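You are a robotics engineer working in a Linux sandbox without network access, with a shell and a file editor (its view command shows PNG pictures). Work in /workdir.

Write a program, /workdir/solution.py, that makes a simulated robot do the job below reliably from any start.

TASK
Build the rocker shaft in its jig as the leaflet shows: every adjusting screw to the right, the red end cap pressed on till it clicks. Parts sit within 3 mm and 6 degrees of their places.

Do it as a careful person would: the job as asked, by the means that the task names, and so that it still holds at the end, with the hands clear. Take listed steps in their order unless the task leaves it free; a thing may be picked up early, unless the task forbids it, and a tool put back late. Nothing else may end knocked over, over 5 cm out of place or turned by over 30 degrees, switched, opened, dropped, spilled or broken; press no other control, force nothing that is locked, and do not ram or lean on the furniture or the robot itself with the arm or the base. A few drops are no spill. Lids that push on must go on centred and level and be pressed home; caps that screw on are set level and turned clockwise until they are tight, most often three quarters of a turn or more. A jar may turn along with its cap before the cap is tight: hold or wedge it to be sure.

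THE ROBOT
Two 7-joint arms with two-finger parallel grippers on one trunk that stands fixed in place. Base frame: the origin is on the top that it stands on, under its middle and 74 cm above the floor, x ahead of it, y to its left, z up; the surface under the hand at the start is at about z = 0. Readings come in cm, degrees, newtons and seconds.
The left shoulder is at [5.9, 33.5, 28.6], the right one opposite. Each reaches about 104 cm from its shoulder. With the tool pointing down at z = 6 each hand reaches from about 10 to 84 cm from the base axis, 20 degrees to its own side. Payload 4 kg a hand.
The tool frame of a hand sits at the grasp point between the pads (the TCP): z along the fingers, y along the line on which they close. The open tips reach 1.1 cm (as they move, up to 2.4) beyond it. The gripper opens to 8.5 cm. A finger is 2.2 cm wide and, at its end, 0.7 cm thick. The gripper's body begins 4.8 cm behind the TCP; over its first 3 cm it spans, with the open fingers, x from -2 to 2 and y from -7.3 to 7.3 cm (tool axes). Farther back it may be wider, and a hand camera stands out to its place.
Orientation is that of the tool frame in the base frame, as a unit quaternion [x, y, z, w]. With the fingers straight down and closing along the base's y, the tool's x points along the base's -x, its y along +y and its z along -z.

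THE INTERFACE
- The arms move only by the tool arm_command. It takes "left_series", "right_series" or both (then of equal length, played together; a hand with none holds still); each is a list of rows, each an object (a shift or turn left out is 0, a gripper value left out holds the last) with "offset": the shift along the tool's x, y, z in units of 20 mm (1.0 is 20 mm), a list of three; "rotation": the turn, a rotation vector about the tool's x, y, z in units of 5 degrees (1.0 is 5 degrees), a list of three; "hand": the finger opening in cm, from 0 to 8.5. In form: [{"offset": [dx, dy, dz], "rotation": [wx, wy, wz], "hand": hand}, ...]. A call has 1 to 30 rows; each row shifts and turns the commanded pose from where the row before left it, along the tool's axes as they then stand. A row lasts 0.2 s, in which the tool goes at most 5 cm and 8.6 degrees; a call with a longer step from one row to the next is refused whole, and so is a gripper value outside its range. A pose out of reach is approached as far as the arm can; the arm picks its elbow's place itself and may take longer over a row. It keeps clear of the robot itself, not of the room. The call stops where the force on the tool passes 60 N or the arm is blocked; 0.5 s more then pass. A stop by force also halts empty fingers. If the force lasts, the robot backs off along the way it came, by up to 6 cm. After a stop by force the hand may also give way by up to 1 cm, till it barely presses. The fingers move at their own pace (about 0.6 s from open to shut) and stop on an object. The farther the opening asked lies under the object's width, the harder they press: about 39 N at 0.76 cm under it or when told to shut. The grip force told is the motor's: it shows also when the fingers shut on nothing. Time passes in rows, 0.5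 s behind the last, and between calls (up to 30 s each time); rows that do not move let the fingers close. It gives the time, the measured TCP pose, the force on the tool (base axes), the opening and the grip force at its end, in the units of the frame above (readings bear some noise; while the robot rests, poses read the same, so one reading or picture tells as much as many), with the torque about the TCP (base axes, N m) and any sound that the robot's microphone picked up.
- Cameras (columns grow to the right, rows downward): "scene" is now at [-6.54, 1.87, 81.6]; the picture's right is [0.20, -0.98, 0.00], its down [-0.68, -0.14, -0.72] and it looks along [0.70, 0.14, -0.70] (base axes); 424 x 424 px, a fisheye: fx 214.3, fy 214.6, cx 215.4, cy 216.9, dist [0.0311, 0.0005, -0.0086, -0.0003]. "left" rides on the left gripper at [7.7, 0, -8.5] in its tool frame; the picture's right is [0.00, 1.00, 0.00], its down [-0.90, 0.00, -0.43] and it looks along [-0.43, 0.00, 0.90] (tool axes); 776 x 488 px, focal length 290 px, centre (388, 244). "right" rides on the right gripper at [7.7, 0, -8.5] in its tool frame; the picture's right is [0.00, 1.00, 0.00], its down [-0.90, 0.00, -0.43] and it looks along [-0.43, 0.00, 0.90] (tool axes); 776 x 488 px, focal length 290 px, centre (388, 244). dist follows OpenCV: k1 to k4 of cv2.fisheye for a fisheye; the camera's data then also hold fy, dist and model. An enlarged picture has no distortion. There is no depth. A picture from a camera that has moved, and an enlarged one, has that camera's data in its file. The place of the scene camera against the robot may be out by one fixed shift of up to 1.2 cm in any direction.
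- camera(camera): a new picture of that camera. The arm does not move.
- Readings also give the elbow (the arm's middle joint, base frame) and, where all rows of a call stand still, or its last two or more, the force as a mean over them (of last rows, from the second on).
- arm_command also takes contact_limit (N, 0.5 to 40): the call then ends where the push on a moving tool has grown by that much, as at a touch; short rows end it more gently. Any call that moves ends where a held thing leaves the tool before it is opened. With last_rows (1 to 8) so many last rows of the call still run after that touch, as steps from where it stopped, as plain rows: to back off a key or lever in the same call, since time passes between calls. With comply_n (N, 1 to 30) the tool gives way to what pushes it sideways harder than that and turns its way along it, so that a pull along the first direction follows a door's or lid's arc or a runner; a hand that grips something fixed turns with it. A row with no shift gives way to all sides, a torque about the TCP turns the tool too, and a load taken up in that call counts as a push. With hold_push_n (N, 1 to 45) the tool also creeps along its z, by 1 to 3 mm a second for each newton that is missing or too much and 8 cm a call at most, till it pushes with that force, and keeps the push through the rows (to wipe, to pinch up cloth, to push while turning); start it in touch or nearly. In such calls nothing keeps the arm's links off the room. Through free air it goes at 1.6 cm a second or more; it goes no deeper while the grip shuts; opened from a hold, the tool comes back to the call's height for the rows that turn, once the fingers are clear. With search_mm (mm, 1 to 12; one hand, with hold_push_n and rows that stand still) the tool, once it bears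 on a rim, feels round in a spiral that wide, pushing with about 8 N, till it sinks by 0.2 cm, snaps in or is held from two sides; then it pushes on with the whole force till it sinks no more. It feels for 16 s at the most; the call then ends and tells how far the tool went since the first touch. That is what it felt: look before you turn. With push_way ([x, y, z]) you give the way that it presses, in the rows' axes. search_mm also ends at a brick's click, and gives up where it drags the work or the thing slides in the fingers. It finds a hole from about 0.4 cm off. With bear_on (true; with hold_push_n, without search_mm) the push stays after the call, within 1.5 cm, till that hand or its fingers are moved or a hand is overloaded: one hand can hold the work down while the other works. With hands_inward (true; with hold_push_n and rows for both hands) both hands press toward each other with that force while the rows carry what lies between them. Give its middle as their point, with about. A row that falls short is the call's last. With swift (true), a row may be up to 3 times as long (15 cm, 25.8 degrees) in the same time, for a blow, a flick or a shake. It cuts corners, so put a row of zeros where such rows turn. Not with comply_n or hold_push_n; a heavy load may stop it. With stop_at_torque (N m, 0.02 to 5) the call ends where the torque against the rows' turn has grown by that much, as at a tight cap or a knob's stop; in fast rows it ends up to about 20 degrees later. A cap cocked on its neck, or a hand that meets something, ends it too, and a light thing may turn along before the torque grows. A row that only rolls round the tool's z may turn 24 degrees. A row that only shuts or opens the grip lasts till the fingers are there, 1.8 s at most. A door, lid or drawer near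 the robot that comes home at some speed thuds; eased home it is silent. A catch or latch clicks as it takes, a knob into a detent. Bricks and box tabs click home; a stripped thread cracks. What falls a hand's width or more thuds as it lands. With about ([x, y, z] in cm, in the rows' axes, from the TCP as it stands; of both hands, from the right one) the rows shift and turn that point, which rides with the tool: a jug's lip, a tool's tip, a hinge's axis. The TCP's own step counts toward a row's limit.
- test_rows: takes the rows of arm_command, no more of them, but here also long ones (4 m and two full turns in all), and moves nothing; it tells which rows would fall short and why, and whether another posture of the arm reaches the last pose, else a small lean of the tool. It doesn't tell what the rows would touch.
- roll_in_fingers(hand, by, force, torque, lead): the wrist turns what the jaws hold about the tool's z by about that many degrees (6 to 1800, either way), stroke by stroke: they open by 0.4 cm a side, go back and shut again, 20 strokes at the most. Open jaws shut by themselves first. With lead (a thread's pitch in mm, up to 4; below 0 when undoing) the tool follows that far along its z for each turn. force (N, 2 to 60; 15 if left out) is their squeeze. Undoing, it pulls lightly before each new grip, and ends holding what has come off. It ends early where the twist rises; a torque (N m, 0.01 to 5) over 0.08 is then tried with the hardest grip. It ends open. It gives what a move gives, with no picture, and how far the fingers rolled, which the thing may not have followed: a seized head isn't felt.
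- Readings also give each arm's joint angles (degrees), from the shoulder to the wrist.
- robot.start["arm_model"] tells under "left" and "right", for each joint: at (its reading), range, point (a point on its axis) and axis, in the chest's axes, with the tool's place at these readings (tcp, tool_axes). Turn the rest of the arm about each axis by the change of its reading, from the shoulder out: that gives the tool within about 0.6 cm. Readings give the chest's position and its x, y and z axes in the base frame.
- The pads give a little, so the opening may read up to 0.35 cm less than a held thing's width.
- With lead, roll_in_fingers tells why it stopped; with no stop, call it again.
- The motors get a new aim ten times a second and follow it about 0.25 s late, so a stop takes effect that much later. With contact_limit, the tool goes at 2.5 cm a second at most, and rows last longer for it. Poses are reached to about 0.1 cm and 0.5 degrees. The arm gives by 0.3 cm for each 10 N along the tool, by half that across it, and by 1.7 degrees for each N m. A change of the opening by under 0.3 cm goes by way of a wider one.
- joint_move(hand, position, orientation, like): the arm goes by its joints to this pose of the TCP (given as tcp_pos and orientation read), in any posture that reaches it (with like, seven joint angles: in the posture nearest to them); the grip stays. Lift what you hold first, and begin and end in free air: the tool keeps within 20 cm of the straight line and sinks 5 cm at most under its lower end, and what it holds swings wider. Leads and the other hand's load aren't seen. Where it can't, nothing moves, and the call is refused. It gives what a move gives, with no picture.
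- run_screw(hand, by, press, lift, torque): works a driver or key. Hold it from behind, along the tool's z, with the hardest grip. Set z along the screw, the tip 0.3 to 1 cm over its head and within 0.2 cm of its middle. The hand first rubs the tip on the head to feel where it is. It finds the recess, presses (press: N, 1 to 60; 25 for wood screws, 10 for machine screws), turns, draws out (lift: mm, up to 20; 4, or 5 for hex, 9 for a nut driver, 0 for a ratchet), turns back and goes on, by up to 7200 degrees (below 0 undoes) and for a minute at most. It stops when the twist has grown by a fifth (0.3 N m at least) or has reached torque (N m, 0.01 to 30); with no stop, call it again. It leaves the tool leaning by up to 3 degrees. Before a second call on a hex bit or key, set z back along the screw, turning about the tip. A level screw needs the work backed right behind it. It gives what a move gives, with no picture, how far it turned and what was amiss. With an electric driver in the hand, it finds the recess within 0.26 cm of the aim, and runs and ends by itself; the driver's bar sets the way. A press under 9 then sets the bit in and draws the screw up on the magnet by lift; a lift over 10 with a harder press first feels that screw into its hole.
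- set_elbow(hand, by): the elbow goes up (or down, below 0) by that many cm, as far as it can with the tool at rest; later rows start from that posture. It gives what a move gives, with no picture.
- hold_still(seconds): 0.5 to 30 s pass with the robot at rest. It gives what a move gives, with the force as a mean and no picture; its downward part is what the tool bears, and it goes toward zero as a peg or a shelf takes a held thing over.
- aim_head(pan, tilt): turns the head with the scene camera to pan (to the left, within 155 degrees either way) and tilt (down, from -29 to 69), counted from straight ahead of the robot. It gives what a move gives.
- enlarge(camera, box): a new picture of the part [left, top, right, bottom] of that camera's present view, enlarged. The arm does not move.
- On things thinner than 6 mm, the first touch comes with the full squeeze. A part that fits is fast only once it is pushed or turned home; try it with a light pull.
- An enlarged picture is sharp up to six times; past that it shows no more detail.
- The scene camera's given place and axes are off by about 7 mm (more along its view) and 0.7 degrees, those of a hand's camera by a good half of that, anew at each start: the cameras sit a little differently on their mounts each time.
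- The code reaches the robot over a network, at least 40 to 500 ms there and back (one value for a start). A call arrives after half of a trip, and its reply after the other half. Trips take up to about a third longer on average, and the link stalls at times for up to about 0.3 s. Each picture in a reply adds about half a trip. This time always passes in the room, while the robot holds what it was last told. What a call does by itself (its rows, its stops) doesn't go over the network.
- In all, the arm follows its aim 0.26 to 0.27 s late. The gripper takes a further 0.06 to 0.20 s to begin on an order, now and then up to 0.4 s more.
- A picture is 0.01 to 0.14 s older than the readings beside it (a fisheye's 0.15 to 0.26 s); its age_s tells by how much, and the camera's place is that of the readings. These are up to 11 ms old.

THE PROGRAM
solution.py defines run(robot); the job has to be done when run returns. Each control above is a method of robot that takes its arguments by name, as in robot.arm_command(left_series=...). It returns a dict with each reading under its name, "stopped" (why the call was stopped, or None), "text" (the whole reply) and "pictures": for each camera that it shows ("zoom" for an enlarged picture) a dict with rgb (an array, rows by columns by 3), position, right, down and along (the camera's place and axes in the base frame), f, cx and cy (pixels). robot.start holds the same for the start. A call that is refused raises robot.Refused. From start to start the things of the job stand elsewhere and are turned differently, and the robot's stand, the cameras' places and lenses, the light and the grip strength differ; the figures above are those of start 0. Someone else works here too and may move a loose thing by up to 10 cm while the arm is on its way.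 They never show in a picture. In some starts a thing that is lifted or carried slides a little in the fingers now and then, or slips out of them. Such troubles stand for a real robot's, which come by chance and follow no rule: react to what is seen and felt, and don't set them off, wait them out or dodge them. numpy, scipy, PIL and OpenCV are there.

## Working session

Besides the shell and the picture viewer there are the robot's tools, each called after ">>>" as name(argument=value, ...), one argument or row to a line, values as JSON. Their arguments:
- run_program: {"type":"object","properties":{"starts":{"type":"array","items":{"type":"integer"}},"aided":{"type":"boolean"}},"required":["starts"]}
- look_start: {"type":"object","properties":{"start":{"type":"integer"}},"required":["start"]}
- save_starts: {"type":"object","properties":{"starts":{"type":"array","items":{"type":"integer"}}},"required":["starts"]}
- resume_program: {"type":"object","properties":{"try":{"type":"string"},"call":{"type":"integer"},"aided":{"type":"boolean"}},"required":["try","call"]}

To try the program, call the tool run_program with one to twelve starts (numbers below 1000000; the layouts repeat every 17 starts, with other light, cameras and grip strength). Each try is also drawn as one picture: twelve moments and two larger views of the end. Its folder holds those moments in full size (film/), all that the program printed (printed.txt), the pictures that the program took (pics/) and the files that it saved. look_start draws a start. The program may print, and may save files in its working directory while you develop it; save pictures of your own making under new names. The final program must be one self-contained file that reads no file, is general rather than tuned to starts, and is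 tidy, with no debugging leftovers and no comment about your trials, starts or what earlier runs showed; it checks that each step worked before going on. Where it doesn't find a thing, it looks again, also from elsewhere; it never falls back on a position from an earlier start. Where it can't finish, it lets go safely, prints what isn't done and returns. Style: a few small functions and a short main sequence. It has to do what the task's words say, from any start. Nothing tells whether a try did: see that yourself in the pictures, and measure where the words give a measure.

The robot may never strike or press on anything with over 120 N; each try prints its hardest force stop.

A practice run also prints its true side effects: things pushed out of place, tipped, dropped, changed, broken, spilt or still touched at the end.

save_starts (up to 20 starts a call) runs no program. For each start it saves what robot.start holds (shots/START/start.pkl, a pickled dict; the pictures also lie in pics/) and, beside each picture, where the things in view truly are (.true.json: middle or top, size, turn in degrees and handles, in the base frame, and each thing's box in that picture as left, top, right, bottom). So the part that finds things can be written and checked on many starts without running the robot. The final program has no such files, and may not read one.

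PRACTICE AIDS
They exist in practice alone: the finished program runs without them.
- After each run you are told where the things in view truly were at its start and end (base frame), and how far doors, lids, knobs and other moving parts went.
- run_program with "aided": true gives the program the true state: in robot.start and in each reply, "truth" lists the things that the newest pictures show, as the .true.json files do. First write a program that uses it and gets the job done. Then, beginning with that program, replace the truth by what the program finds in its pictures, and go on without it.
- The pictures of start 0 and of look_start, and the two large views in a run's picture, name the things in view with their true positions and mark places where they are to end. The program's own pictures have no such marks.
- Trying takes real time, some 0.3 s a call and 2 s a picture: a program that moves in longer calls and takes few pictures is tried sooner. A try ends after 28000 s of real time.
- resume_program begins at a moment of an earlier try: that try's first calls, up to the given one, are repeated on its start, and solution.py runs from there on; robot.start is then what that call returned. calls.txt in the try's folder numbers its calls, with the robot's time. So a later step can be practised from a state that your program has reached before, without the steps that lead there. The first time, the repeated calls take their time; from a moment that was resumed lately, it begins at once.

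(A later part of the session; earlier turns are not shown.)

```bash
cd /workdir; ls; wc -l src/*.py; cat mk.sh; cat src/g_job.py
```

```text
__pycache__
cases
dev
mk.sh
pics
runs
set
shots
solution.py
src
src_017
src_021
src_023b
src_028
src_031
start0
view
  252 src/a_shapes.py
  116 src/b_see.py
  235 src/c_find.py
  220 src/d_arm.py
  216 src/e_plan.py
  178 src/f_cell.py
  427 src/g_job.py
 1644 total
#!/bin/sh
cd /workdir; cat src/*.py > solution.py
[ "$1" = final ] || cat dev/z_dev.py >> solution.py
[ "$1" = drop ] && { echo "_DROP = lambda i, n: $2"; echo "_STOP = ${3:-99}"; cat dev/z_drop.py; } >> solution.py
python3 -m py_compile solution.py && wc -l solution.py


# ---------------------------------------------------------------- the steps for one part

SHAFT_TOP = 18.7


def seat(jig, index):
    """The pose in which the part with this number in the order belongs."""
    if index == 0:
        return jig @ shift(z=10.1)
    kind, below = ORDER[index], sum(kind.height for kind in ORDER[1:index])
    return jig @ shift(z=4.3 + below + kind.height / 2 + (0.1 if kind is CAP else 0))


def jig_goals(cell, arm, kind):
    pose = seat(arm.jig, len(cell.built))
    bottom = lowest(kind.solid, pose)
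    heights = SHAFT_TOP + 1.2 - bottom, max(0.0, 16.3 - bottom) + 0.3 * (kind is WASHER), max(0.3, 17.4 - bottom)
    heights = (3.7, 0.0, 1.2) if kind is SHAFT else heights
    yaws = range(0, 360, 30) if kind.round else [0]
    flips = [0, 180] if kind.reversible else [0]
    return [Goal(pose @ turn(z=yaw) @ turn(y=flip), *heights, shun=arm.jig[:3, 1] * (kind is SHAFT)) for yaw in yaws for flip in flips]


def ways_to_lie(thing):
    """For each side on which the thing can lie: how far from upright that is, and the rotation vector that turns it there."""
    rests = [*thing.kind.rests, *(rest @ turn(y=180) for rest in thing.kind.rests if thing.kind.reversible)]
    return [(min(lean(rest), 180 - lean(rest)) if thing.kind.reversible else lean(rest), tipping(rest[2, :3], thing.pose[2, :3])) for rest in rests]


def righted(thing):
    """The thing turned onto a side that is nearer to upright, or so far that it falls onto it."""
    return [thing.pose @ turn(*way - short * unit(way)) for tilt, way in ways_to_lie(thing) if tilt < max(10, lean(thing.pose) - 45)
            for short in ((0, 14) if 45 < tilt < 135 else (0, 15, 30)) if short <= norm(way) < 125]


def bench_goals(cell, thing, lies, stage):
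    """Free places on the bench where the thing can be laid down in one of these ways, at any heading."""
    solid, obstacles = thing.kind.solid, cell.obstacles(cell.arms[0], thing) + [cell.arms[0].chain.column]
    spots = apply(cell.jig, box(range(-28, 29, 4), range(-16, 13, 4), (0,)))
    room = clearance(np.array([shift(*spot) for spot in spots]), np.array([[0, 0, 0.5]]), obstacles, 12)
    costs = (12 - room) / 4 + norm(spots - cell.jig[:3, 3], axis=1) / 20 + norm(spots - thing.place, axis=1) / 50
    costs[(room < 6) | (spots[:, 0] < 18)] = np.inf
    lies = [turn(z=yaw) @ shift(*-lie[:2, 3], 0.1 - lowest(solid, lie)) @ lie for lie in lies for yaw in range(0, 360, 45)]
    goals = [Goal(shift(*spots[i]) @ lie, 3.4, 0.9, 3.4, costs[i], stage) for i in np.argsort(costs)[:12:3] if costs[i] < np.inf for lie in lies]
    return [goal for goal in goals if clearance(goal.pose[None], skin(solid), obstacles) > 1]


def handier_goals(cell, thing):
    """Places on the bench from which the thing, lying on the same side as now, could be righted or built in."""
    way = min(ways_to_lie(thing), key=lambda found: norm(found[1]))[1]
    later, goals = copy(cell), bench_goals(cell, thing, [thing.pose @ turn(*way)], 2)
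    later.update(thing)
    goals = [goals[i] for i in cell.rng.permutation(len(goals))]
    return list(islice((goal for goal in goals if choose_job(later, Thing(thing.kind, goal.pose), stages=(0, 1))), 5))


def choose_job(cell, thing, earlier=None, stages=(0, 1, 2)):
    """The best job that builds the thing in, else one that lays it down better. After an earlier one, only jobs like it."""
    arms = [earlier.arm] if earlier else sorted(cell.arms, key=lambda arm: norm(arm.pose[:3, 3] - thing.place))
    for stage in [earlier.goal.stage] if earlier else stages:
        goals = stage and (bench_goals(cell, thing, righted(thing), 1) if stage == 1 else handier_goals(cell, thing))
        for cramped in False, True:
            ways, jobs = grasps(thing, [*thing.kind.grips, *(thing.kind.handles if stage else ())], cramped), []
            for arm in arms:
                choices = [replace(grasp, cost=grasp.cost + 3 * failures) for grasp in ways
                           if (failures := cell.failed(arm, grasp.tool)) < 2 and (not earlier or alike(earlier.grasp.tool, grasp.tool))]
                obstacles = cell.obstacles(arm, thing)
                takes = within_reach(arm, choices, obstacles, from_here=bool(earlier))
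                job = plan_job(arm, takes, goals if stage else jig_goals(cell, arm, thing.kind), obstacles)
                jobs += [job] if job else []
                if job and job.cost < 2:
                    break
            if jobs:
                return min(jobs, key=lambda job: job.cost)


def propped_shafts(cell, shaft, view):
    """The likeliest poses of a shaft that doesn't lie flat. The head has told in which plane it lies; a hand's view tells where in it."""
    screens, ray = cell.bodies(shaft), unit(shaft.place - cell.plan.view.pose[:3, 3])
    normal = unit(np.cross(ray, shaft.pose[:3, 2])) @ shaft.pose[:3, :3]
    poses = [shift(*ray * depth) @ shaft.pose @ turn(*normal * tilt) for depth in np.arange(-5, 5, 0.5) for tilt in range(-40, 41, 4)]
    poses = [pose for pose in poses if -0.5 < lowest(SHAFT.solid, pose) < 3.5 and Thing(SHAFT, pose).borne(screens)]
    poses.sort(key=lambda pose: -agreement([view], SHAFT.solid, pose, screens, 0.12)[0])
    return [Thing.fitted(SHAFT, pose @ shift(z=slide) @ turn(y=flip), [view, cell.plan.view], screens, (0.3, 0.3, 0.3, 6, 6, 0))
            for pose in poses[:3] for flip in (0, 180) for slide in (-1, 0, 1)]


def propped_parts(found, view, screens, rng):
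    """Poses that look like the best of those found on the bench, but in which the part leans or lies on something."""
    def touches(thing, gap):
        return clearance(thing.pose[None], skin(thing.kind.solid), screens, gap) < gap

    fits, rise = found, view.pose[:3, 3] - surest(found).place
    if not touches(surest(found), 2.5):
        return []
    for heights, wobble in (np.arange(8) * 0.45, 10), ((-0.4, 0, 0.4), 3):
        fits = [Thing.fitted(thing.kind, shift(*rise / rise[2] * height) @ thing.pose @ turn(*rng.normal(0, wobble, 3)), [view], screens,
                             (0.4, 0.4, 0.4, 12, 12, 12)) for thing in sorted(fits, key=lambda thing: -thing.evidence)[:3] for height in heights]
    return [replace(thing, evidence=0.85 * thing.evidence) for thing in fits
            if touches(thing, 0.5) and all(norm((thing.pose - plain.pose)[2] * [1, 1, 1, 0.27]) > 0.12 for plain in found)]


def examine(cell, arm, thing):
    """Takes a close look at a thing: the view, and the thing as it lies."""
    kind, screens = thing.kind, cell.bodies(thing)
    view = arm.look(thing.points, 7)
    plan = Plan([view], thing.place[:2] - 18, thing.place[:2] + 18)
    holder = cell.fixtures.get(SHAFT_HOLDER.name)
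    if kind is SHAFT and holder and norm(thing.place - (holder.pose @ IN_HOLDER)[:3, 3]) < 1.5:
        holder = Thing.fitted(SHAFT_HOLDER, plan.match(*holder.body, 3)[1], [view], [thing.body])
        cell.fixtures[SHAFT_HOLDER.name] = holder
        found = [Thing.fitted(SHAFT, holder.pose @ IN_HOLDER, [view], cell.bodies(thing))]
    else:
        poses = [thing.pose, *plan.guesses(kind, plan.pixel(thing.middle), sectors=1 if kind is SHAFT else 6)]
        found = [Thing.fitted(kind, pose, [view], screens) for pose in poses]
        found += propped_shafts(cell, thing, view) if kind is SHAFT else propped_parts(found, view, screens, cell.rng)
        found = [other.weighed(screens) for other in found]
    best = surest(found)
    if best.clarity < 0.38:
        cell.phantoms.append(thing)
        raise Setback(f"the {kind.name} is no longer where it was seen")
    cell.update(thing, best)
    return view, best


def point_at(cell, thing, leans=LEANS):
    """Brings a hand with shut fingers to look at a thing. Returns the arm and the pose with the tips just over the thing."""
    points = apply(thing.pose, skin(thing.kind.solid))
    top = points[norm((points - thing.place)[:, :2], axis=1) < 1.5, 2].max()
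    ways = [Grasp(thing, shift(*thing.place[:2], top + 0.9) @ pointing_down(yaw, tilt) @ shift(z=-tip_reach(0)), np.eye(4), 0, 0, abs(tilt) / 10)
            for yaw in range(0, 360, 30) for tilt in leans]
    options = [(cost + arm.off(posture) / 20, arm, way.tool, posture)
               for arm in cell.arms for way, posture, cost in within_reach(arm, ways, cell.obstacles(arm, thing))]
    if not options:
        cell.phantoms.append(thing)
        raise Setback(f"the {thing.kind.name} lies out of reach")
    _, arm, tool, posture = min(options, key=lambda option: option[0])
    arm.grip(0)
    cell.send(arm, posture)
    return arm, tool


def slide_free(cell, thing):
    """Looks at a part that the fingers can't get around. If that is so, puts their tips on it and draws it toward free room."""
    arm, tool = point_at(cell, thing)
    _, seen = examine(cell, arm, thing)
    if norm(seen.points - thing.points, axis=1).max() > 0.7 and choose_job(cell, seen):
        return seen
    tool, obstacles = shift(*seen.place - thing.place) @ tool, [*cell.obstacles(arm, seen), arm.chain.column]
    paths = np.array([[shift(*k * turn(z=yaw)[:2, 0]) for k in range(1, 7)] for yaw in range(0, 360, 10)])
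    room = np.array([np.minimum(clearance(path @ shift(z=0.2) @ seen.pose, skin(seen.kind.solid), obstacles, 4),
                                clearance(path @ tool, skin(gripper(0)), obstacles, 4)) for path in paths])
    astray = norm(seen.place + paths[:, -1, :3, 3] - cell.jig[:3, 3], axis=1)
    step = paths[np.argmax(3 * np.minimum(room.min(1), 0.5) + room[:, -1] - astray / 5), -1]
    arm.go(tool, pace=2)
    arm.move(arm.shifted(z=-2), pace=0.2, contact_limit=4)
    arm.move(step @ arm.pose, pace=0.4, hold_push_n=5, push_way=arm.down)
    arm.go(arm.shifted(z=2), arm.shifted(z=2) @ LOOK_BACK, pace=2)
    raise Setback(f"the {thing.kind.name} had to be drawn into free room")


def approach(cell, thing):
    """Brings a hand over the thing, with a job that fits what the hand sees from there and that the arm can do."""
    for _ in range(4):
        job = choose_job(cell, thing)
        if not job:
            thing = slide_free(cell, thing)
            continue
        cell.failures.append((job.arm, job.grasp.tool))
        job.arm.grip(job.grasp.opening)
        cell.send(job.arm, job.posture)
        view, thing = examine(cell, job.arm, thing)
        cell.failures.pop()
        job = choose_job(cell, thing, job)
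        if job:
            if job.arm.can_follow([job.grasp.tool @ LOOK_BACK, job.grasp.tool, *job.way]):
                return job, view
            cell.failures.append((job.arm, job.grasp.tool))
    raise Setback(f"no arm gets at the {thing.kind.name}")


def take(cell, arm, grasp, view, firmly=True):
    """Looks once more from close by, closes the fingers on the thing and checks the grip."""
    thing = grasp.thing
    if abs(arm.width - grasp.opening) > 0.3:
        arm.grip(grasp.opening)
    arm.go(grasp.tool @ LOOK_BACK, grasp.tool @ shift(z=-3.5), pace=2.5)
    close = arm.look(thing.points, 2)
    seen = Thing.fitted(thing.kind, thing.pose, [view, close], cell.bodies(thing))
    if Thing.judged(thing.kind, seen.pose, [close], cell.bodies(thing)).clarity < 0.33:
        raise Setback(f"the {thing.kind.name} has moved")
    tool = shift(*seen.place - thing.place) @ grasp.tool
    arm.settle(tool @ shift(z=-2.6), within=0.1)
    arm.move(arm.shifted(*(tool - arm.pose)[:3, 3]), pace=0.4, contact_limit=6)
    if apart(arm.pose, tool)[0] > 0.35:
        cell.failures.append((arm, tool))
        raise Setback(f"the fingers met something at the {thing.kind.name}")
    arm.grip(0 if firmly else grasp.width)
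    if abs(arm.width - grasp.width) > 0.5:
        cell.failures.append((arm, tool))
        raise Setback(f"the fingers didn't get hold of the {thing.kind.name}")
    cell.update(thing)


def check_held(arm, grasp):
    if arm.width < grasp.width - 0.7:
        raise Setback(f"the {grasp.thing.kind.name} slipped out")


def measure_hold(cell, arm, grasp, expected):
    """The part's pose in the tool's frame, as the cameras show it. It may have slid down or tipped between the pads."""
    check_held(arm, grasp)
    thing = Thing(grasp.thing.kind, arm.pose @ expected)
    kind, screens = thing.kind, cell.bodies()
    views = [arm.look(thing.points, 1.5), cell.head_view(thing.place)] if kind is SHAFT else [arm.look(thing.points, 1.5)]
    pads = arm.pose @ shift(z=tip_reach(grasp.width) - 0.7)

    def fitted(pose, slide=0.3, tip=8):
        return Thing.fitted(kind, pose, views, screens, (0.3, 0.05, slide, 1.5, tip, 0 if kind.round else 4), inv(pose) @ pads)

    firm, loose = fitted(thing.pose, 0.04, 0.7), fitted(thing.pose)
    best = loose if loose.clarity > firm.clarity + 0.015 else firm
    for aside in 0, 0.5, -0.5:
        if best.clarity < 0.5:
            tilts = np.linspace(-30, 30, 2 * int(kind.length + 2) + 1)
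            poses = [pads @ shift(aside) @ turn(y=tilt) @ inv(pads) @ shift(z=-drop) @ thing.pose
                     for drop in np.arange(-0.4, min(kind.height / 2 + 0.5, 5.5), 0.4) for tilt in tilts]
            poses.sort(key=lambda pose: -agreement(views, kind.solid, pose, screens, 0.12)[0])
            best = max([best, *map(fitted, poses[:4])], key=lambda found: found.clarity)
    return inv(arm.pose) @ best.pose if best.clarity > 0.35 else expected


def least_height(cell, arm, grasp, home, start):
    """How far above its home pose the hand has to stay, coming down from start cm above it."""
    heights = np.arange(0, start + 0.1, 0.1)
    room = clearance(np.array([shift(z=height) @ home for height in heights]), skin(gripper(round(grasp.width + 0.5, 1))),
                     [*cell.obstacles(arm, grasp.thing), BENCH])
    return heights[room < 0.1].max(initial=-0.2) + 0.1


def lower(cell, job):
    """Leads the held part down to its goal as far as the hand has room, feeling around if it meets a rim."""
    arm, grasp, goal = job.arm, job.grasp, job.goal
    kind, hold = grasp.thing.kind, grasp.hold
    for _ in range(5):
        hold = measure_hold(cell, arm, grasp, hold)
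        home = goal.pose @ inv(hold)
        stop = least_height(cell, arm, grasp, home, goal.entry)
        if stop > goal.least + 0.6 or lean(home) < 120:
            break
        foot = apply(hold @ inv(goal.pose), [*goal.pose[:2, 3], lowest(kind.solid, goal.pose)])
        arm.settle(shift(z=goal.entry - 0.9) @ home, foot)
        if not arm.move(arm.shifted(z=-1), pace=0.12, contact_limit=5 if kind in (SHAFT, CAP) else 9)["stopped"]:
            arm.move(arm.shifted(z=home[2, 3] + stop - arm.pose[2, 3]), pace=0.4, contact_limit=12)
        elif goal.final:
            arm.command([{}, {}], hold_push_n=8, search_mm=5, push_way=arm.down)
        check_held(arm, grasp)
        if arm.pose[2, 3] - home[2, 3] < max(stop + 0.3, goal.caught):
            return
        arm.go(arm.shifted(z=home[2, 3] + goal.entry - arm.pose[2, 3]), pace=0.7)
    cell.failures.append((arm, grasp.tool))
    raise Setback(f"the {kind.name} wouldn't go on")


def let_go(arm, height):
    """Opens the fingers a little, lets the part settle and draws the hand straight up to this height."""
    arm.command([{"hand": float(min(8.5, arm.width + 0.55))}, {}, {}, {}])
    arm.move(arm.shifted(z=max(1, height - arm.pose[2, 3])), pace=2.5)


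def carry(cell, job):
    """Brings the held part to its goal and lets it go there; if that fails, puts it back where it lay."""
    arm = job.arm
    cell.pending = Thing(job.grasp.thing.kind, job.goal.pose) if job.goal.final else None
    try:
        arm.go(arm.shifted(z=min(3, job.way[0][2, 3] - arm.pose[2, 3])), pace=1)
        arm.go(*job.way, pace=3)
        lower(cell, job)
    except Exception:
        check_held(arm, job.grasp)
        passed = np.argmin([apart(arm.pose, pose)[0] for pose in job.way])
        arm.go(*job.way[max(passed - 1, 0)::-1], pace=3)
        arm.move(job.grasp.tool, pace=0.5, contact_limit=6)
        raise
    let_go(arm, job.way[-1][2, 3] + 4)


def put_on(cell, kind):
    """Brings a part of this kind into the jig, laying it down on the way if it needs a new grip. Returns the arm."""
    for _ in range(5):
        things = [thing for thing in cell.loose if thing.kind is kind] or cell.search(kind)
        job, view = approach(cell, min(things, key=lambda thing: norm(thing.place - cell.jig[:3, 3])))
        take(cell, job.arm, job.grasp, view)
        carry(cell, job)
        if job.goal.final:
            return job.arm
        cell.park()
        cell.survey()
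    raise Setback(f"the {kind.name} can't be laid handily")


# ---------------------------------------------------------------- checking and correcting

def on_shaft(cell, index, views):
    """The part with this number where these views show it, at its seat or above it; or None."""
    kind, pose = ORDER[index], seat(cell.jig, index)
    screens = [cell.fixtures["jig"].body] + [thing.body for k, thing in enumerate(cell.built) if k != index]
    top = 2 if kind is SHAFT else 0.1 if index < len(cell.built) - 1 else SHAFT_TOP + 0.3 - lowest(kind.solid, pose)
    poses = [shift(z=height) @ pose for height in np.arange(0, top, 0.15)]
    poses += [pose @ turn(z=yaw) for yaw in range(-60, 61, 4) if kind.swivels]
    best = surest(Thing.judged(kind, other, views, screens) for other in poses)
    part = Thing.fitted(kind, best.pose, views, screens, (0.04, 0.04, 0.15, 0.5, 0.5, 0 if kind.round else 4))
    return part if part.clarity > (0.52 if kind.round else 0.42) else None


def sits(cell, index, part):
    miss = inv(seat(cell.jig, index)) @ part.pose
    turned = part.kind.swivels and abs(heading(miss[:3, 0])) > 3.5
    loose = part.kind is CAP and not any(arm.heard_click for arm in cell.arms)
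    return miss[2, 3] < 0.45 and not turned and not loose


def set_right(cell, index, part):
    """Takes a part that is on the shaft but turned or too high, and leads it toward its place. Returns the arm."""
    pose, options = seat(cell.jig, index), []
    height = max(0.0, part.place[2] - pose[2, 3])
    only_turned = part.kind.swivels and height < 0.45
    cell.pending = part
    for arm in cell.arms:
        ways = grasps(part, part.kind.handles if only_turned else part.kind.grips)
        for grasp, posture, cost in within_reach(arm, ways, cell.obstacles(arm, part)):
            stop = least_height(cell, arm, grasp, pose @ inv(grasp.hold), height)
            options += [(cost + stop + 3 * cell.failed(arm, grasp.tool), arm, grasp, posture, stop)] if stop <= height else []
    if not options:
        raise Setback(f"no arm gets at the {part.kind.name} on the shaft")
    _, arm, grasp, posture, stop = min(options, key=lambda option: option[0])
    arm.grip(grasp.opening)
    cell.send(arm, posture)
    take(cell, arm, grasp, arm.look(part.points, 7), firmly=not only_turned)
    held = (on_shaft(cell, index, cell.jig_views(arm)) or part).pose
    way = [between(held, shift(z=max(stop, 0)) @ pose, share) @ inv(held) @ arm.pose for share in (0.25, 0.5, 0.75, 1)]
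    arm.move(*way, pace=0.2, contact_limit=12)
    arm.grip(grasp.opening)
    arm.go(arm.pose @ LOOK_BACK, pace=2.5)
    return arm


def press_home(cell, index, cap):
    """Presses on the middle of the cap with the shut fingertips, to make it click. Returns the arm."""
    cell.pending = cap
    arm, tool = point_at(cell, cap, leans=(0,))
    arm.settle(tool, within=0.1)
    arm.move(arm.shifted(z=-3), pace=0.15, contact_limit=28)
    arm.go(tool, tool @ LOOK_BACK, pace=2.5)
    return arm


def build_in(cell):
    """Brings the next part to its place in the jig and makes sure that it sits there."""
    index = len(cell.built)
    kind = ORDER[index]
    if cell.pending:
        views = cell.jig_views()
        if index and Thing.judged(SHAFT, cell.built[0].pose, views, cell.bodies(cell.built[0])).evidence < -1.5:
            raise Failure("the shaft has come out of the jig")
        cell.pending = on_shaft(cell, index, views)
    part = cell.pending or on_shaft(cell, index, cell.jig_views(put_on(cell, kind)))
    if part and not sits(cell, index, part):
        correct = press_home if kind is CAP else set_right
        part = on_shaft(cell, index, cell.jig_views(correct(cell, index, part)))
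    if not part or not sits(cell, index, part):
        raise Setback(f"the {kind.name} doesn't sit in its place")
    cell.built.append(part)
    cell.pending = None


def check_rockers(cell):
    """Looks whether a rocker has been turned since it was built in, and if so turns it back."""
    views = cell.jig_views()
    for index, kind in enumerate(ORDER):
        part = kind.swivels and on_shaft(cell, index, views)
        if part and not sits(cell, index, part):
            cell.built[index] = part
            set_right(cell, index, part)
            raise Setback(f"the {kind.name} had turned")


# ---------------------------------------------------------------- the job

def free_hands(cell):
    for arm in cell.arms:
        if arm.off(arm.parking) > 1.5:
            let_go(arm, 26)
    cell.park()


def insist(cell, step, tries):
    """Does a step. After a setback it frees the hands, looks over the bench and begins the step anew."""
    trouble = None
    for _ in range(tries):
        try:
            if trouble:
                free_hands(cell)
                cell.survey()
            return step(cell)
        except Failure:
            raise
        except Exception as setback:
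            trouble = setback
            print(f"Setback: {setback}.")
    raise Failure(trouble)


def run(robot):
    cell = Cell(robot)
    try:
        insist(cell, Cell.get_ready, 4)
        for _ in ORDER:
            insist(cell, build_in, 12)
        insist(cell, check_rockers, 5)
        print("The rocker shaft is built.")
    except Failure as failure:
        print(f"Not done: {failure}. Not built in: {', '.join(kind.name for kind in ORDER[len(cell.built):]) or 'nothing'}.")
    with suppress(Failure):
        insist(cell, free_hands, 3)
```

```bash
cd /workdir; cat src/a_shapes.py src/b_see.py
```

```text
"""Builds the rocker shaft in its jig. Lengths are in cm, angles in degrees, poses are 4 x 4 matrices."""
import re
from contextlib import suppress
from copy import copy
from dataclasses import dataclass, replace
from functools import cache, cached_property
from itertools import islice, product

import cv2
import numpy as np
from numpy.linalg import inv, norm
from scipy.spatial import ConvexHull
from scipy.spatial.transform import Rotation


# ---------------------------------------------------------------- poses and solids

def shift(x=0.0, y=0.0, z=0.0):
    pose = np.eye(4)
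    pose[:3, 3] = x, y, z
    return pose


def twist(step):
    """The pose for three shifts and a rotation vector."""
    pose = shift(*step[:3])
    pose[:3, :3] = cv2.Rodrigues(np.radians(np.array(step[3:], float)))[0]
    return pose


def turn(x=0.0, y=0.0, z=0.0):
    return twist([0, 0, 0, x, y, z])


def apply(pose, points):
    return np.asarray(points) @ pose[..., :3, :3].swapaxes(-1, -2) + (pose[:3, 3] if pose.ndim == 2 else pose[:, None, :3, 3])


def unit(vector):
    return vector / np.maximum(norm(vector, axis=-1, keepdims=True), 1e-9)


def spin(pose):
    """The rotation vector of a pose, or of each of many."""
    return Rotation.from_matrix(pose[..., :3, :3]).as_rotvec(degrees=True)


def tipping(a, b):
    """The rotation vector that turns direction a onto direction b by the shortest way."""
    return Rotation.align_vectors([b], [a])[0].as_rotvec(degrees=True)


def between(a, b, share):
    """The pose that far along the straight way from a to b."""
    pose = a + (b - a) * share
    pose[..., :3, :3] = a[..., :3, :3] @ Rotation.from_rotvec(spin(inv(a) @ b) * share, degrees=True).as_matrix()
    return pose


def apart(a, b):
    """The distance and the angle between two poses."""
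    return norm(a[..., :3, 3] - b[..., :3, 3], axis=-1), norm(spin(inv(a) @ b), axis=-1)


def alike(a, b):
    distance, angle = apart(a, b)
    return distance < 4 and angle < 18


def wrapped(degrees):
    return (degrees + 180) % 360 - 180


def heading(vector):
    return np.degrees(np.arctan2(vector[1], vector[0]))


def lean(pose):
    """The angle between the z axis of a pose and straight up."""
    return np.degrees(np.arccos(np.clip(pose[..., 2, 2], -1, 1)))


def box(xs, ys, zs):
    return np.array(list(product(xs, ys, zs)), float)


def drum(radius, zs, x=0.0, y=0.0, sides=32):
    around = np.arange(sides) * 2 * np.pi / sides
    return np.array([(x + radius * np.cos(a), y + radius * np.sin(a), z) for z in zs for a in around])


def slab(width, depth, zs, corner):
    """A plate with rounded corners."""
    return np.vstack([drum(corner, zs, x * (width / 2 - corner), y * (depth / 2 - corner), 16)
                      for x in (-1, 1) for y in (-1, 1)])


def bevelled(half, *circles, bevel=0.08):
    """The hull of circles, each a radius and a middle, drawn out along z and bevelled at both ends."""
    return np.vstack([drum(radius - cut, (cut - bevel + half, bevel - cut - half), x, y, 32 if radius > 0.3 else 8)
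                      for radius, x, y in circles for cut in (0, bevel)])


def rod(a, b, radius):
    a, b = np.asarray(a, float), np.asarray(b, float)
    ring = apply(turn(*tipping((0, 0, 1), b - a)), drum(radius, [0], sides=12))
    return np.vstack([a + ring, b + ring])


class Solid:
    """A union of convex pieces, each given as its colour and its corners. The robot gives it a berth that wide."""

    def __init__(self, *pieces, step=0.12, berth=0.0):
        self.colours = [colour for colour, _ in pieces]
        self.hulls = [ConvexHull(corners) for _, corners in pieces]
        self.corners = [hull.points[hull.vertices] for hull in self.hulls]
        self.planes = [np.unique(hull.equations.round(5), axis=0) for hull in self.hulls]
        self.points = np.vstack(self.corners)
        self.low, self.high = self.points.min(0), self.points.max(0)
        self.bounds = np.c_[np.vstack([np.eye(3), -np.eye(3)]), np.r_[-self.high, self.low]]
        self.step, self.berth = step, berth

    @cached_property
    def edges(self):
        """Points along the edges, each with its direction, its two faces' normals and the length it stands for."""
        rows = []
        for index, hull in enumerate(self.hulls):
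            others = [planes for i, planes in enumerate(self.planes) if i != index]
            for i, k in product(range(len(hull.simplices)), range(3)):
                j = hull.neighbors[i, k]
                normals = hull.equations[[i, j], :3]
                if j > i and normals[0] @ normals[1] < 0.99999:
                    a, b = hull.points[np.delete(hull.simplices[i], k)]
                    count = int(np.ceil(norm(b - a) / self.step))
                    for point in a + (b - a) * (np.arange(count)[:, None] + 0.5) / count:
                        if all((planes[:, :3] @ point + planes[:, 3]).max() > -1e-3 for planes in others):
                            rows.append([*point, *unit(b - a), *normals.ravel(), norm(b - a) / count])
        return np.array(rows)

    def hides(self, eye, points):
        """Which points lie behind this solid, seen from the eye."""
        def behind(planes, points):
            near = points @ planes[:, :3].T + planes[:, 3] + 0.004
            rate = planes[:, :3] @ eye + planes[:, 3] + 0.004 - near
            cross = -near / np.where(np.abs(rate) < 1e-9, 1e-9, rate)
            return np.where(rate < 0, cross, 0).max(1, initial=0) < np.where(rate >= 0, cross, 1).min(1, initial=1)

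        hidden = behind(self.bounds, points)
        if hidden.any():
            hidden[hidden] = np.any([behind(planes, points[hidden]) for planes in self.planes], axis=0)
        return hidden

    def distance(self, points, reach):
        """How far the points are from this solid and its berth at least. Beyond reach the figure is rough."""
        gap = np.maximum(self.low - points, points - self.high).max(-1)
        near = gap < reach + self.berth
        if near.any():
            close = points[near]
            gap[near] = np.maximum(gap[near], np.min([(close @ p[:, :3].T + p[:, 3]).max(1) for p in self.planes], axis=0))
        return gap - self.berth


# ---------------------------------------------------------------- the things of the job
# A part's origin is the middle of its bore, with z along it; x and y lie as in the jig when it is built in.
# The jig's origin is under its socket; x points to the screws' side and y to the guide bar.

def bore(*zs, radius=0.92):
    return [("any", drum(radius, (z - 0.002, z + 0.002))) for z in zs]


def tube(colour, radius, half, bevel):
    return Solid((colour, bevelled(half, (radius, 0, 0), bevel=bevel)), *bore(-half, half))


def rocker(colour, reach):
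    along_y = turn(x=-90)
    return Solid((colour, bevelled(0.81, (1.31, 0, 0))),
                 (colour, bevelled(0.5, (1.2, 0, 0), (0.6, 2.7, 0))),
                 (colour, bevelled(0.5, (1.2, 0, 0), (0.45, -reach, 0.2))),
                 ("steel", drum(0.51, (-0.55, 0.55), -reach, 0.46)),
                 ("brass", apply(along_y, np.vstack([drum(0.34, (-1.7, 1.35), 2.7, sides=16), drum(0.18, (1.55,), 2.7, sides=16)]))),
                 ("brass", apply(along_y, drum(0.62, (-1.1, -0.6), 2.7, sides=6))),
                 *bore(-0.81, 0.81))


@dataclass(eq=False)
class Kind:
    name: str
    solid: Solid
    rests: tuple = (np.eye(4),)  # the poses in which it can lie on the bench, the likeliest first
    height: float = 0.0
    grips: tuple = ()  # each is a point, the direction in which the fingers close, the width there and a cost
    round: bool = False
    reversible: bool = False
    handles: tuple = ()  # further grips, good only for moving it about
    propped: tuple = ()  # further poses in which it may be found, on its end or on top of something
    patch: tuple = ()  # the colour and the size in pixels of the patch that gives it away, if not its first piece

    @property
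    def length(self):
        return (self.solid.high - self.solid.low).max()

    @property
    def swivels(self):
        return "rocker" in self.name


def radial(width, *zs):
    return [((0, 0, z), turn(z=yaw)[:3, 0], width, 0) for z in zs for yaw in range(0, 180, 15)]


def axial(width):
    return [((0, 0, 0), (0, 0, 1), width, 2)]


def rocker_kind(name, colour, reach):
    rests = [shift(z=0.8), shift(z=0.8) @ turn(x=180), shift(z=1.3) @ turn(x=90), shift(z=1.3) @ turn(x=-90)]
    grips = [((0, 0, 0), (0, 1, 0), 2.55, 0), ((1.4 - reach / 2, 0.1, 0), (1, 0, 0), reach + 3.8, 4)]
    return Kind(name, rocker(colour, reach), rests, 1.6, grips, handles=[((-reach - 0.7, 0.31, 0), (0, 1, 0), 1.33, 3), *axial(1.6)])


SHAFT = Kind("shaft", Solid(("steel", drum(0.8, (-8.5, 7.58))), ("steel", drum(1.19, (-6.1, -5.78))),
                            ("steel", drum(0.6, (7.4, 8.47))), step=0.25),
             [shift(z=0.97) @ turn(x=-91.7)],
             17.2, radial(1.6, 3.4, -0.5), round=True, handles=radial(1.6, -3.8, 6),
             propped=[shift(z=8.5), *(shift(z=0.85 + abs(tilt) / 7.3) @ turn(x=-90 - tilt) for tilt in (10, -10, 19, -19, 30, -30))])
WASHER = Kind("washer", tube("copper", 1.41, 0.2, 0.04), [shift(z=0.2)], 0.4, radial(2.78, 0), round=True, reversible=True,
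              propped=[shift(z=1.8)])
SPACER = Kind("spacer", tube("brass", 1.19, 1.1, 0.08), [shift(z=1.1), shift(z=1.15) @ turn(x=90)], 2.2, radial(2.28, 0),
              round=True, reversible=True, handles=axial(2.2))
CAP = Kind("end cap", Solid(("red", np.vstack([drum(1.26, (-0.68,)), drum(1.32, (-0.62, 0.55)), drum(1.19, (0.68,))])), *bore(-0.68, radius=0.72)),
           [shift(z=0.7), shift(z=0.7) @ turn(x=180), shift(z=1.3) @ turn(x=90)], 1.4, radial(2.56, 0), round=True,
           handles=axial(1.35))
INLET = rocker_kind("inlet rocker", "steel", 3.8)
EXHAUST = rocker_kind("exhaust rocker", "black", 3.3)
PEDESTAL = Kind("pedestal", Solid(("steel", bevelled(1.01, (1.42, 0, 0), *product([0.1], (-1.82, 1.82), (2.25, 2.92)))),
                                  *bore(-1.01, 1.01)),
                [shift(z=1.0), shift(z=3.0) @ turn(x=-90), shift(z=1.4) @ turn(y=90) @ turn(z=12.5)], 2.0,
                [((0, 2.3, 0), (1, 0, 0), 3.8, 0), ((0, 0.8, 0), (0, 1, 0), 4.4, 1)], reversible=True, handles=axial(2.0))
ORDER = [SHAFT, WASHER, INLET, PEDESTAL, EXHAUST, SPACER, INLET, PEDESTAL, EXHAUST, WASHER, CAP]

JIG = Kind("jig", Solid(("plate", slab(15.6, 12.4, (0, 0.98), 0.6)), ("blue", slab(4.8, 4.8, (0.98, 3.94), 0.4)),
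                        ("blue", np.vstack([box((-1.48, 1.48), (3.07, 4.3), (0.98, 15.5)), box((-1.48, 1.48), (3.57, 4.3), (16.2,))])),
                        ("white", box((-4, 4), (-5.2, -4.0), (0.98, 0.99))), *bore(3.94), step=0.25), patch=("blue", 8))
IN_HOLDER = shift(z=9.1)  # the shaft in its holder's frame
SHAFT_HOLDER = Kind("shaft holder", Solid(("white", slab(8.4, 8.4, (0, 3.0), 0.5)), step=0.3), patch=("white", 14))
WASHER_HOLDER = Kind("washer holder", Solid(("steel", slab(9.2, 4.8, (0, 0.76), 0.4)),
                                            *[("any", drum(1.1, (0.76, 1.6), x)) for x in (-2.8, 2.8)], step=0.3), patch=("copper", 4))
LEAFLET = Kind("leaflet", Solid(("white", np.vstack([box((-21, 21), (-9.6, 9.6), (0,)), box((-21, 21), (2.5, 4), (26.5,))])), berth=1.2))
WALL = Kind("wall", Solid(("white", box((-200, 200), (0, 100), (0, 200))), berth=2))
MAST = Solid(("black", drum(5.2, (0, 4.2), sides=12)), ("black", box((-9.5, 7.2), (-2.6, 2.6), (3, 10.4))),
             ("black", drum(2.5, (9, 14.5), -7, sides=12)), ("black", rod((0, 0, 8), (-17.6, 0, 75), 2.5)), berth=0.6)


# ---------------------------------------------------------------- pictures

@dataclass
class View:
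    """A pinhole picture and the pose of its camera."""
    rgb: np.ndarray
    pose: np.ndarray
    focal: float
    centre: tuple
    robot: tuple = ()

    @classmethod
    def of(cls, picture, robot=()):
        pose = shift(*picture["position"])
        pose[:3, :3] = Rotation.from_matrix(np.array([picture[k] for k in ("right", "down", "along")]).T).as_matrix()
        rgb = cv2.GaussianBlur(picture["rgb"].astype(np.float32), (0, 0), 0.8)
        return cls(rgb, pose, picture["f"], (picture["cx"], picture["cy"]), robot)

    def on(self, mount):
        return replace(self, pose=self.pose @ mount)

    def project(self, points):
        seen = apply(inv(self.pose), points)
        return seen[..., :2] / np.maximum(seen[..., 2:], 1e-3) * self.focal + self.centre

    def inside(self, pixels, border=2):
        return ((pixels > border) & (pixels < np.array(self.rgb.shape[1::-1]) - 1 - border)).all(-1)

    def hidden(self, points, screens=()):
        """Which points lie behind one of the screens, or behind the robot as it stood for this picture."""
        hidden = np.zeros(len(points), bool)
        for solid, pose in [*screens, *self.robot]:
            hidden |= solid.hides(apply(inv(pose), self.pose[:3, 3]), apply(inv(pose), points))
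        return hidden


def outline(view, solid, pose, screens):
    """The edge points of a solid that show in the view: place in the solid, weight, pixel, normal, pixels per cm."""
    edges = solid.edges
    eye = apply(inv(pose), view.pose[:3, 3])
    facing = np.einsum("nfk,nk->nf", edges[:, 6:12].reshape(-1, 2, 3), eye - edges[:, :3]) > 0
    sharp = np.einsum("nk,nk->n", edges[:, 6:9], edges[:, 9:12]) < 0.8
    edges = edges[(facing[:, 0] != facing[:, 1]) | (facing.all(1) & sharp)]
    points = apply(pose, edges[:, :3])
    shown = view.inside(view.project(points)) & ~view.hidden(points, [(solid, pose), *screens])
    edges, points = edges[shown], points[shown]
    pixels = view.project(points)
    along = (view.project(apply(pose, edges[:, :3] + 0.01 * edges[:, 3:6])) - pixels) / 0.01
    scale = view.focal / apply(inv(view.pose), points)[:, 2]
    return edges[:, :3], edges[:, 12] * norm(along, axis=1) / scale, pixels, unit(along)[:, ::-1] * [1, -1], scale


def edge_offsets(view, pixels, normals, spread):
    """Across each edge point: the offset in pixels of the likeliest step in the picture, and how clear it is."""
    steps = np.linspace(-2.5, 2.5, 41)
    spread = np.maximum(spread, 1.2)[:, None]
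    along = normals[:, None, ::-1] * [1, -1]
    where = (pixels[:, None] + (steps * spread)[..., None] * normals[:, None]).astype(np.float32)
    half = np.maximum(1.0, spread / 8)[..., None] * normals[:, None]

    def colour(offset):
        return sum(cv2.remap(view.rgb, (where + offset + k * along).astype(np.float32), None, cv2.INTER_LINEAR,
                             borderMode=cv2.BORDER_REPLICATE) for k in (-1.5, 0, 1.5)) / 3

    ahead, behind = colour(half), colour(-half)
    step = norm(ahead - behind, axis=-1)
    contrast = step / ((ahead + behind).mean(-1) / 2 + 25)
    peak = (step >= np.roll(step, 1, 1)) & (step >= np.roll(step, -1, 1))
    merit = peak * contrast / (contrast + 0.12) * np.exp(-steps ** 2 / 2)
    best = merit[:, 1:-1].argmax(1) + 1
    row = np.arange(len(best))
    before, at, after = (step[row, best + k] for k in (-1, 0, 1))
    fine = np.clip((after - before) / (2 * np.maximum(2 * at - before - after, 1e-6)), -0.5, 0.5)
    return (steps[best] + fine * (steps[1] - steps[0])) * spread[:, 0], merit[row, best]


def agreement(views, solid, pose, screens=(), spread=0.04):
    """How well the solid's edges show in the views, from 0 to 1, and the length of edge by which that is judged."""
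    met = total = 0.0
    for view in views:
        _, length, pixels, normals, scale = outline(view, solid, pose, screens)
        if len(pixels):
            met += edge_offsets(view, pixels, normals, spread * scale)[1] @ length
            total += length.sum()
    return met / max(total, 1e-6), total / len(views)


def fit(views, solid, pose, freedom, screens=(), pivot=np.eye(4), camera_freedom=(0,) * 6):
    """Moves the solid, and if allowed the camera on its mount, till its edges lie on those in the views.

    A freedom gives the likely size of each of the three shifts and three turns, in the axes of the pivot.
    Returns the pose and the camera's correction."""
    sizes = np.array([*freedom, *camera_freedom], float)
    free = np.eye(12)[sizes > 0] * sizes
    guess = np.zeros(len(free))

    def placed(values):
        step = values @ free
        return pose @ pivot @ twist(step[:6]) @ inv(pivot), twist(step[6:])

    for spread in np.repeat((0.25, 0.15, 0.1, 0.06, 0.04, 0.03), 2):
        slopes, misses = [np.eye(len(free))], [-guess]
        place, mount = placed(guess)
        nudged = [placed(guess + 1e-3 * axis) for axis in np.eye(len(free))]
        for view in views:
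            points, length, pixels, normals, scale = outline(view.on(mount), solid, place, screens)
            if len(points) > 10:
                offset, merit = edge_offsets(view, pixels, normals, spread * scale)
                weight = np.sqrt(merit * length / 0.3) / (spread * scale + 0.5)
                moved = [((view.on(m).project(apply(p, points)) - pixels) * normals).sum(1) / 1e-3 for p, m in nudged]
                slopes.append(np.transpose(moved) * weight[:, None])
                misses.append(offset * weight)
        guess = guess + np.linalg.lstsq(np.vstack(slopes), np.concatenate(misses), rcond=None)[0]
    return placed(guess)
```

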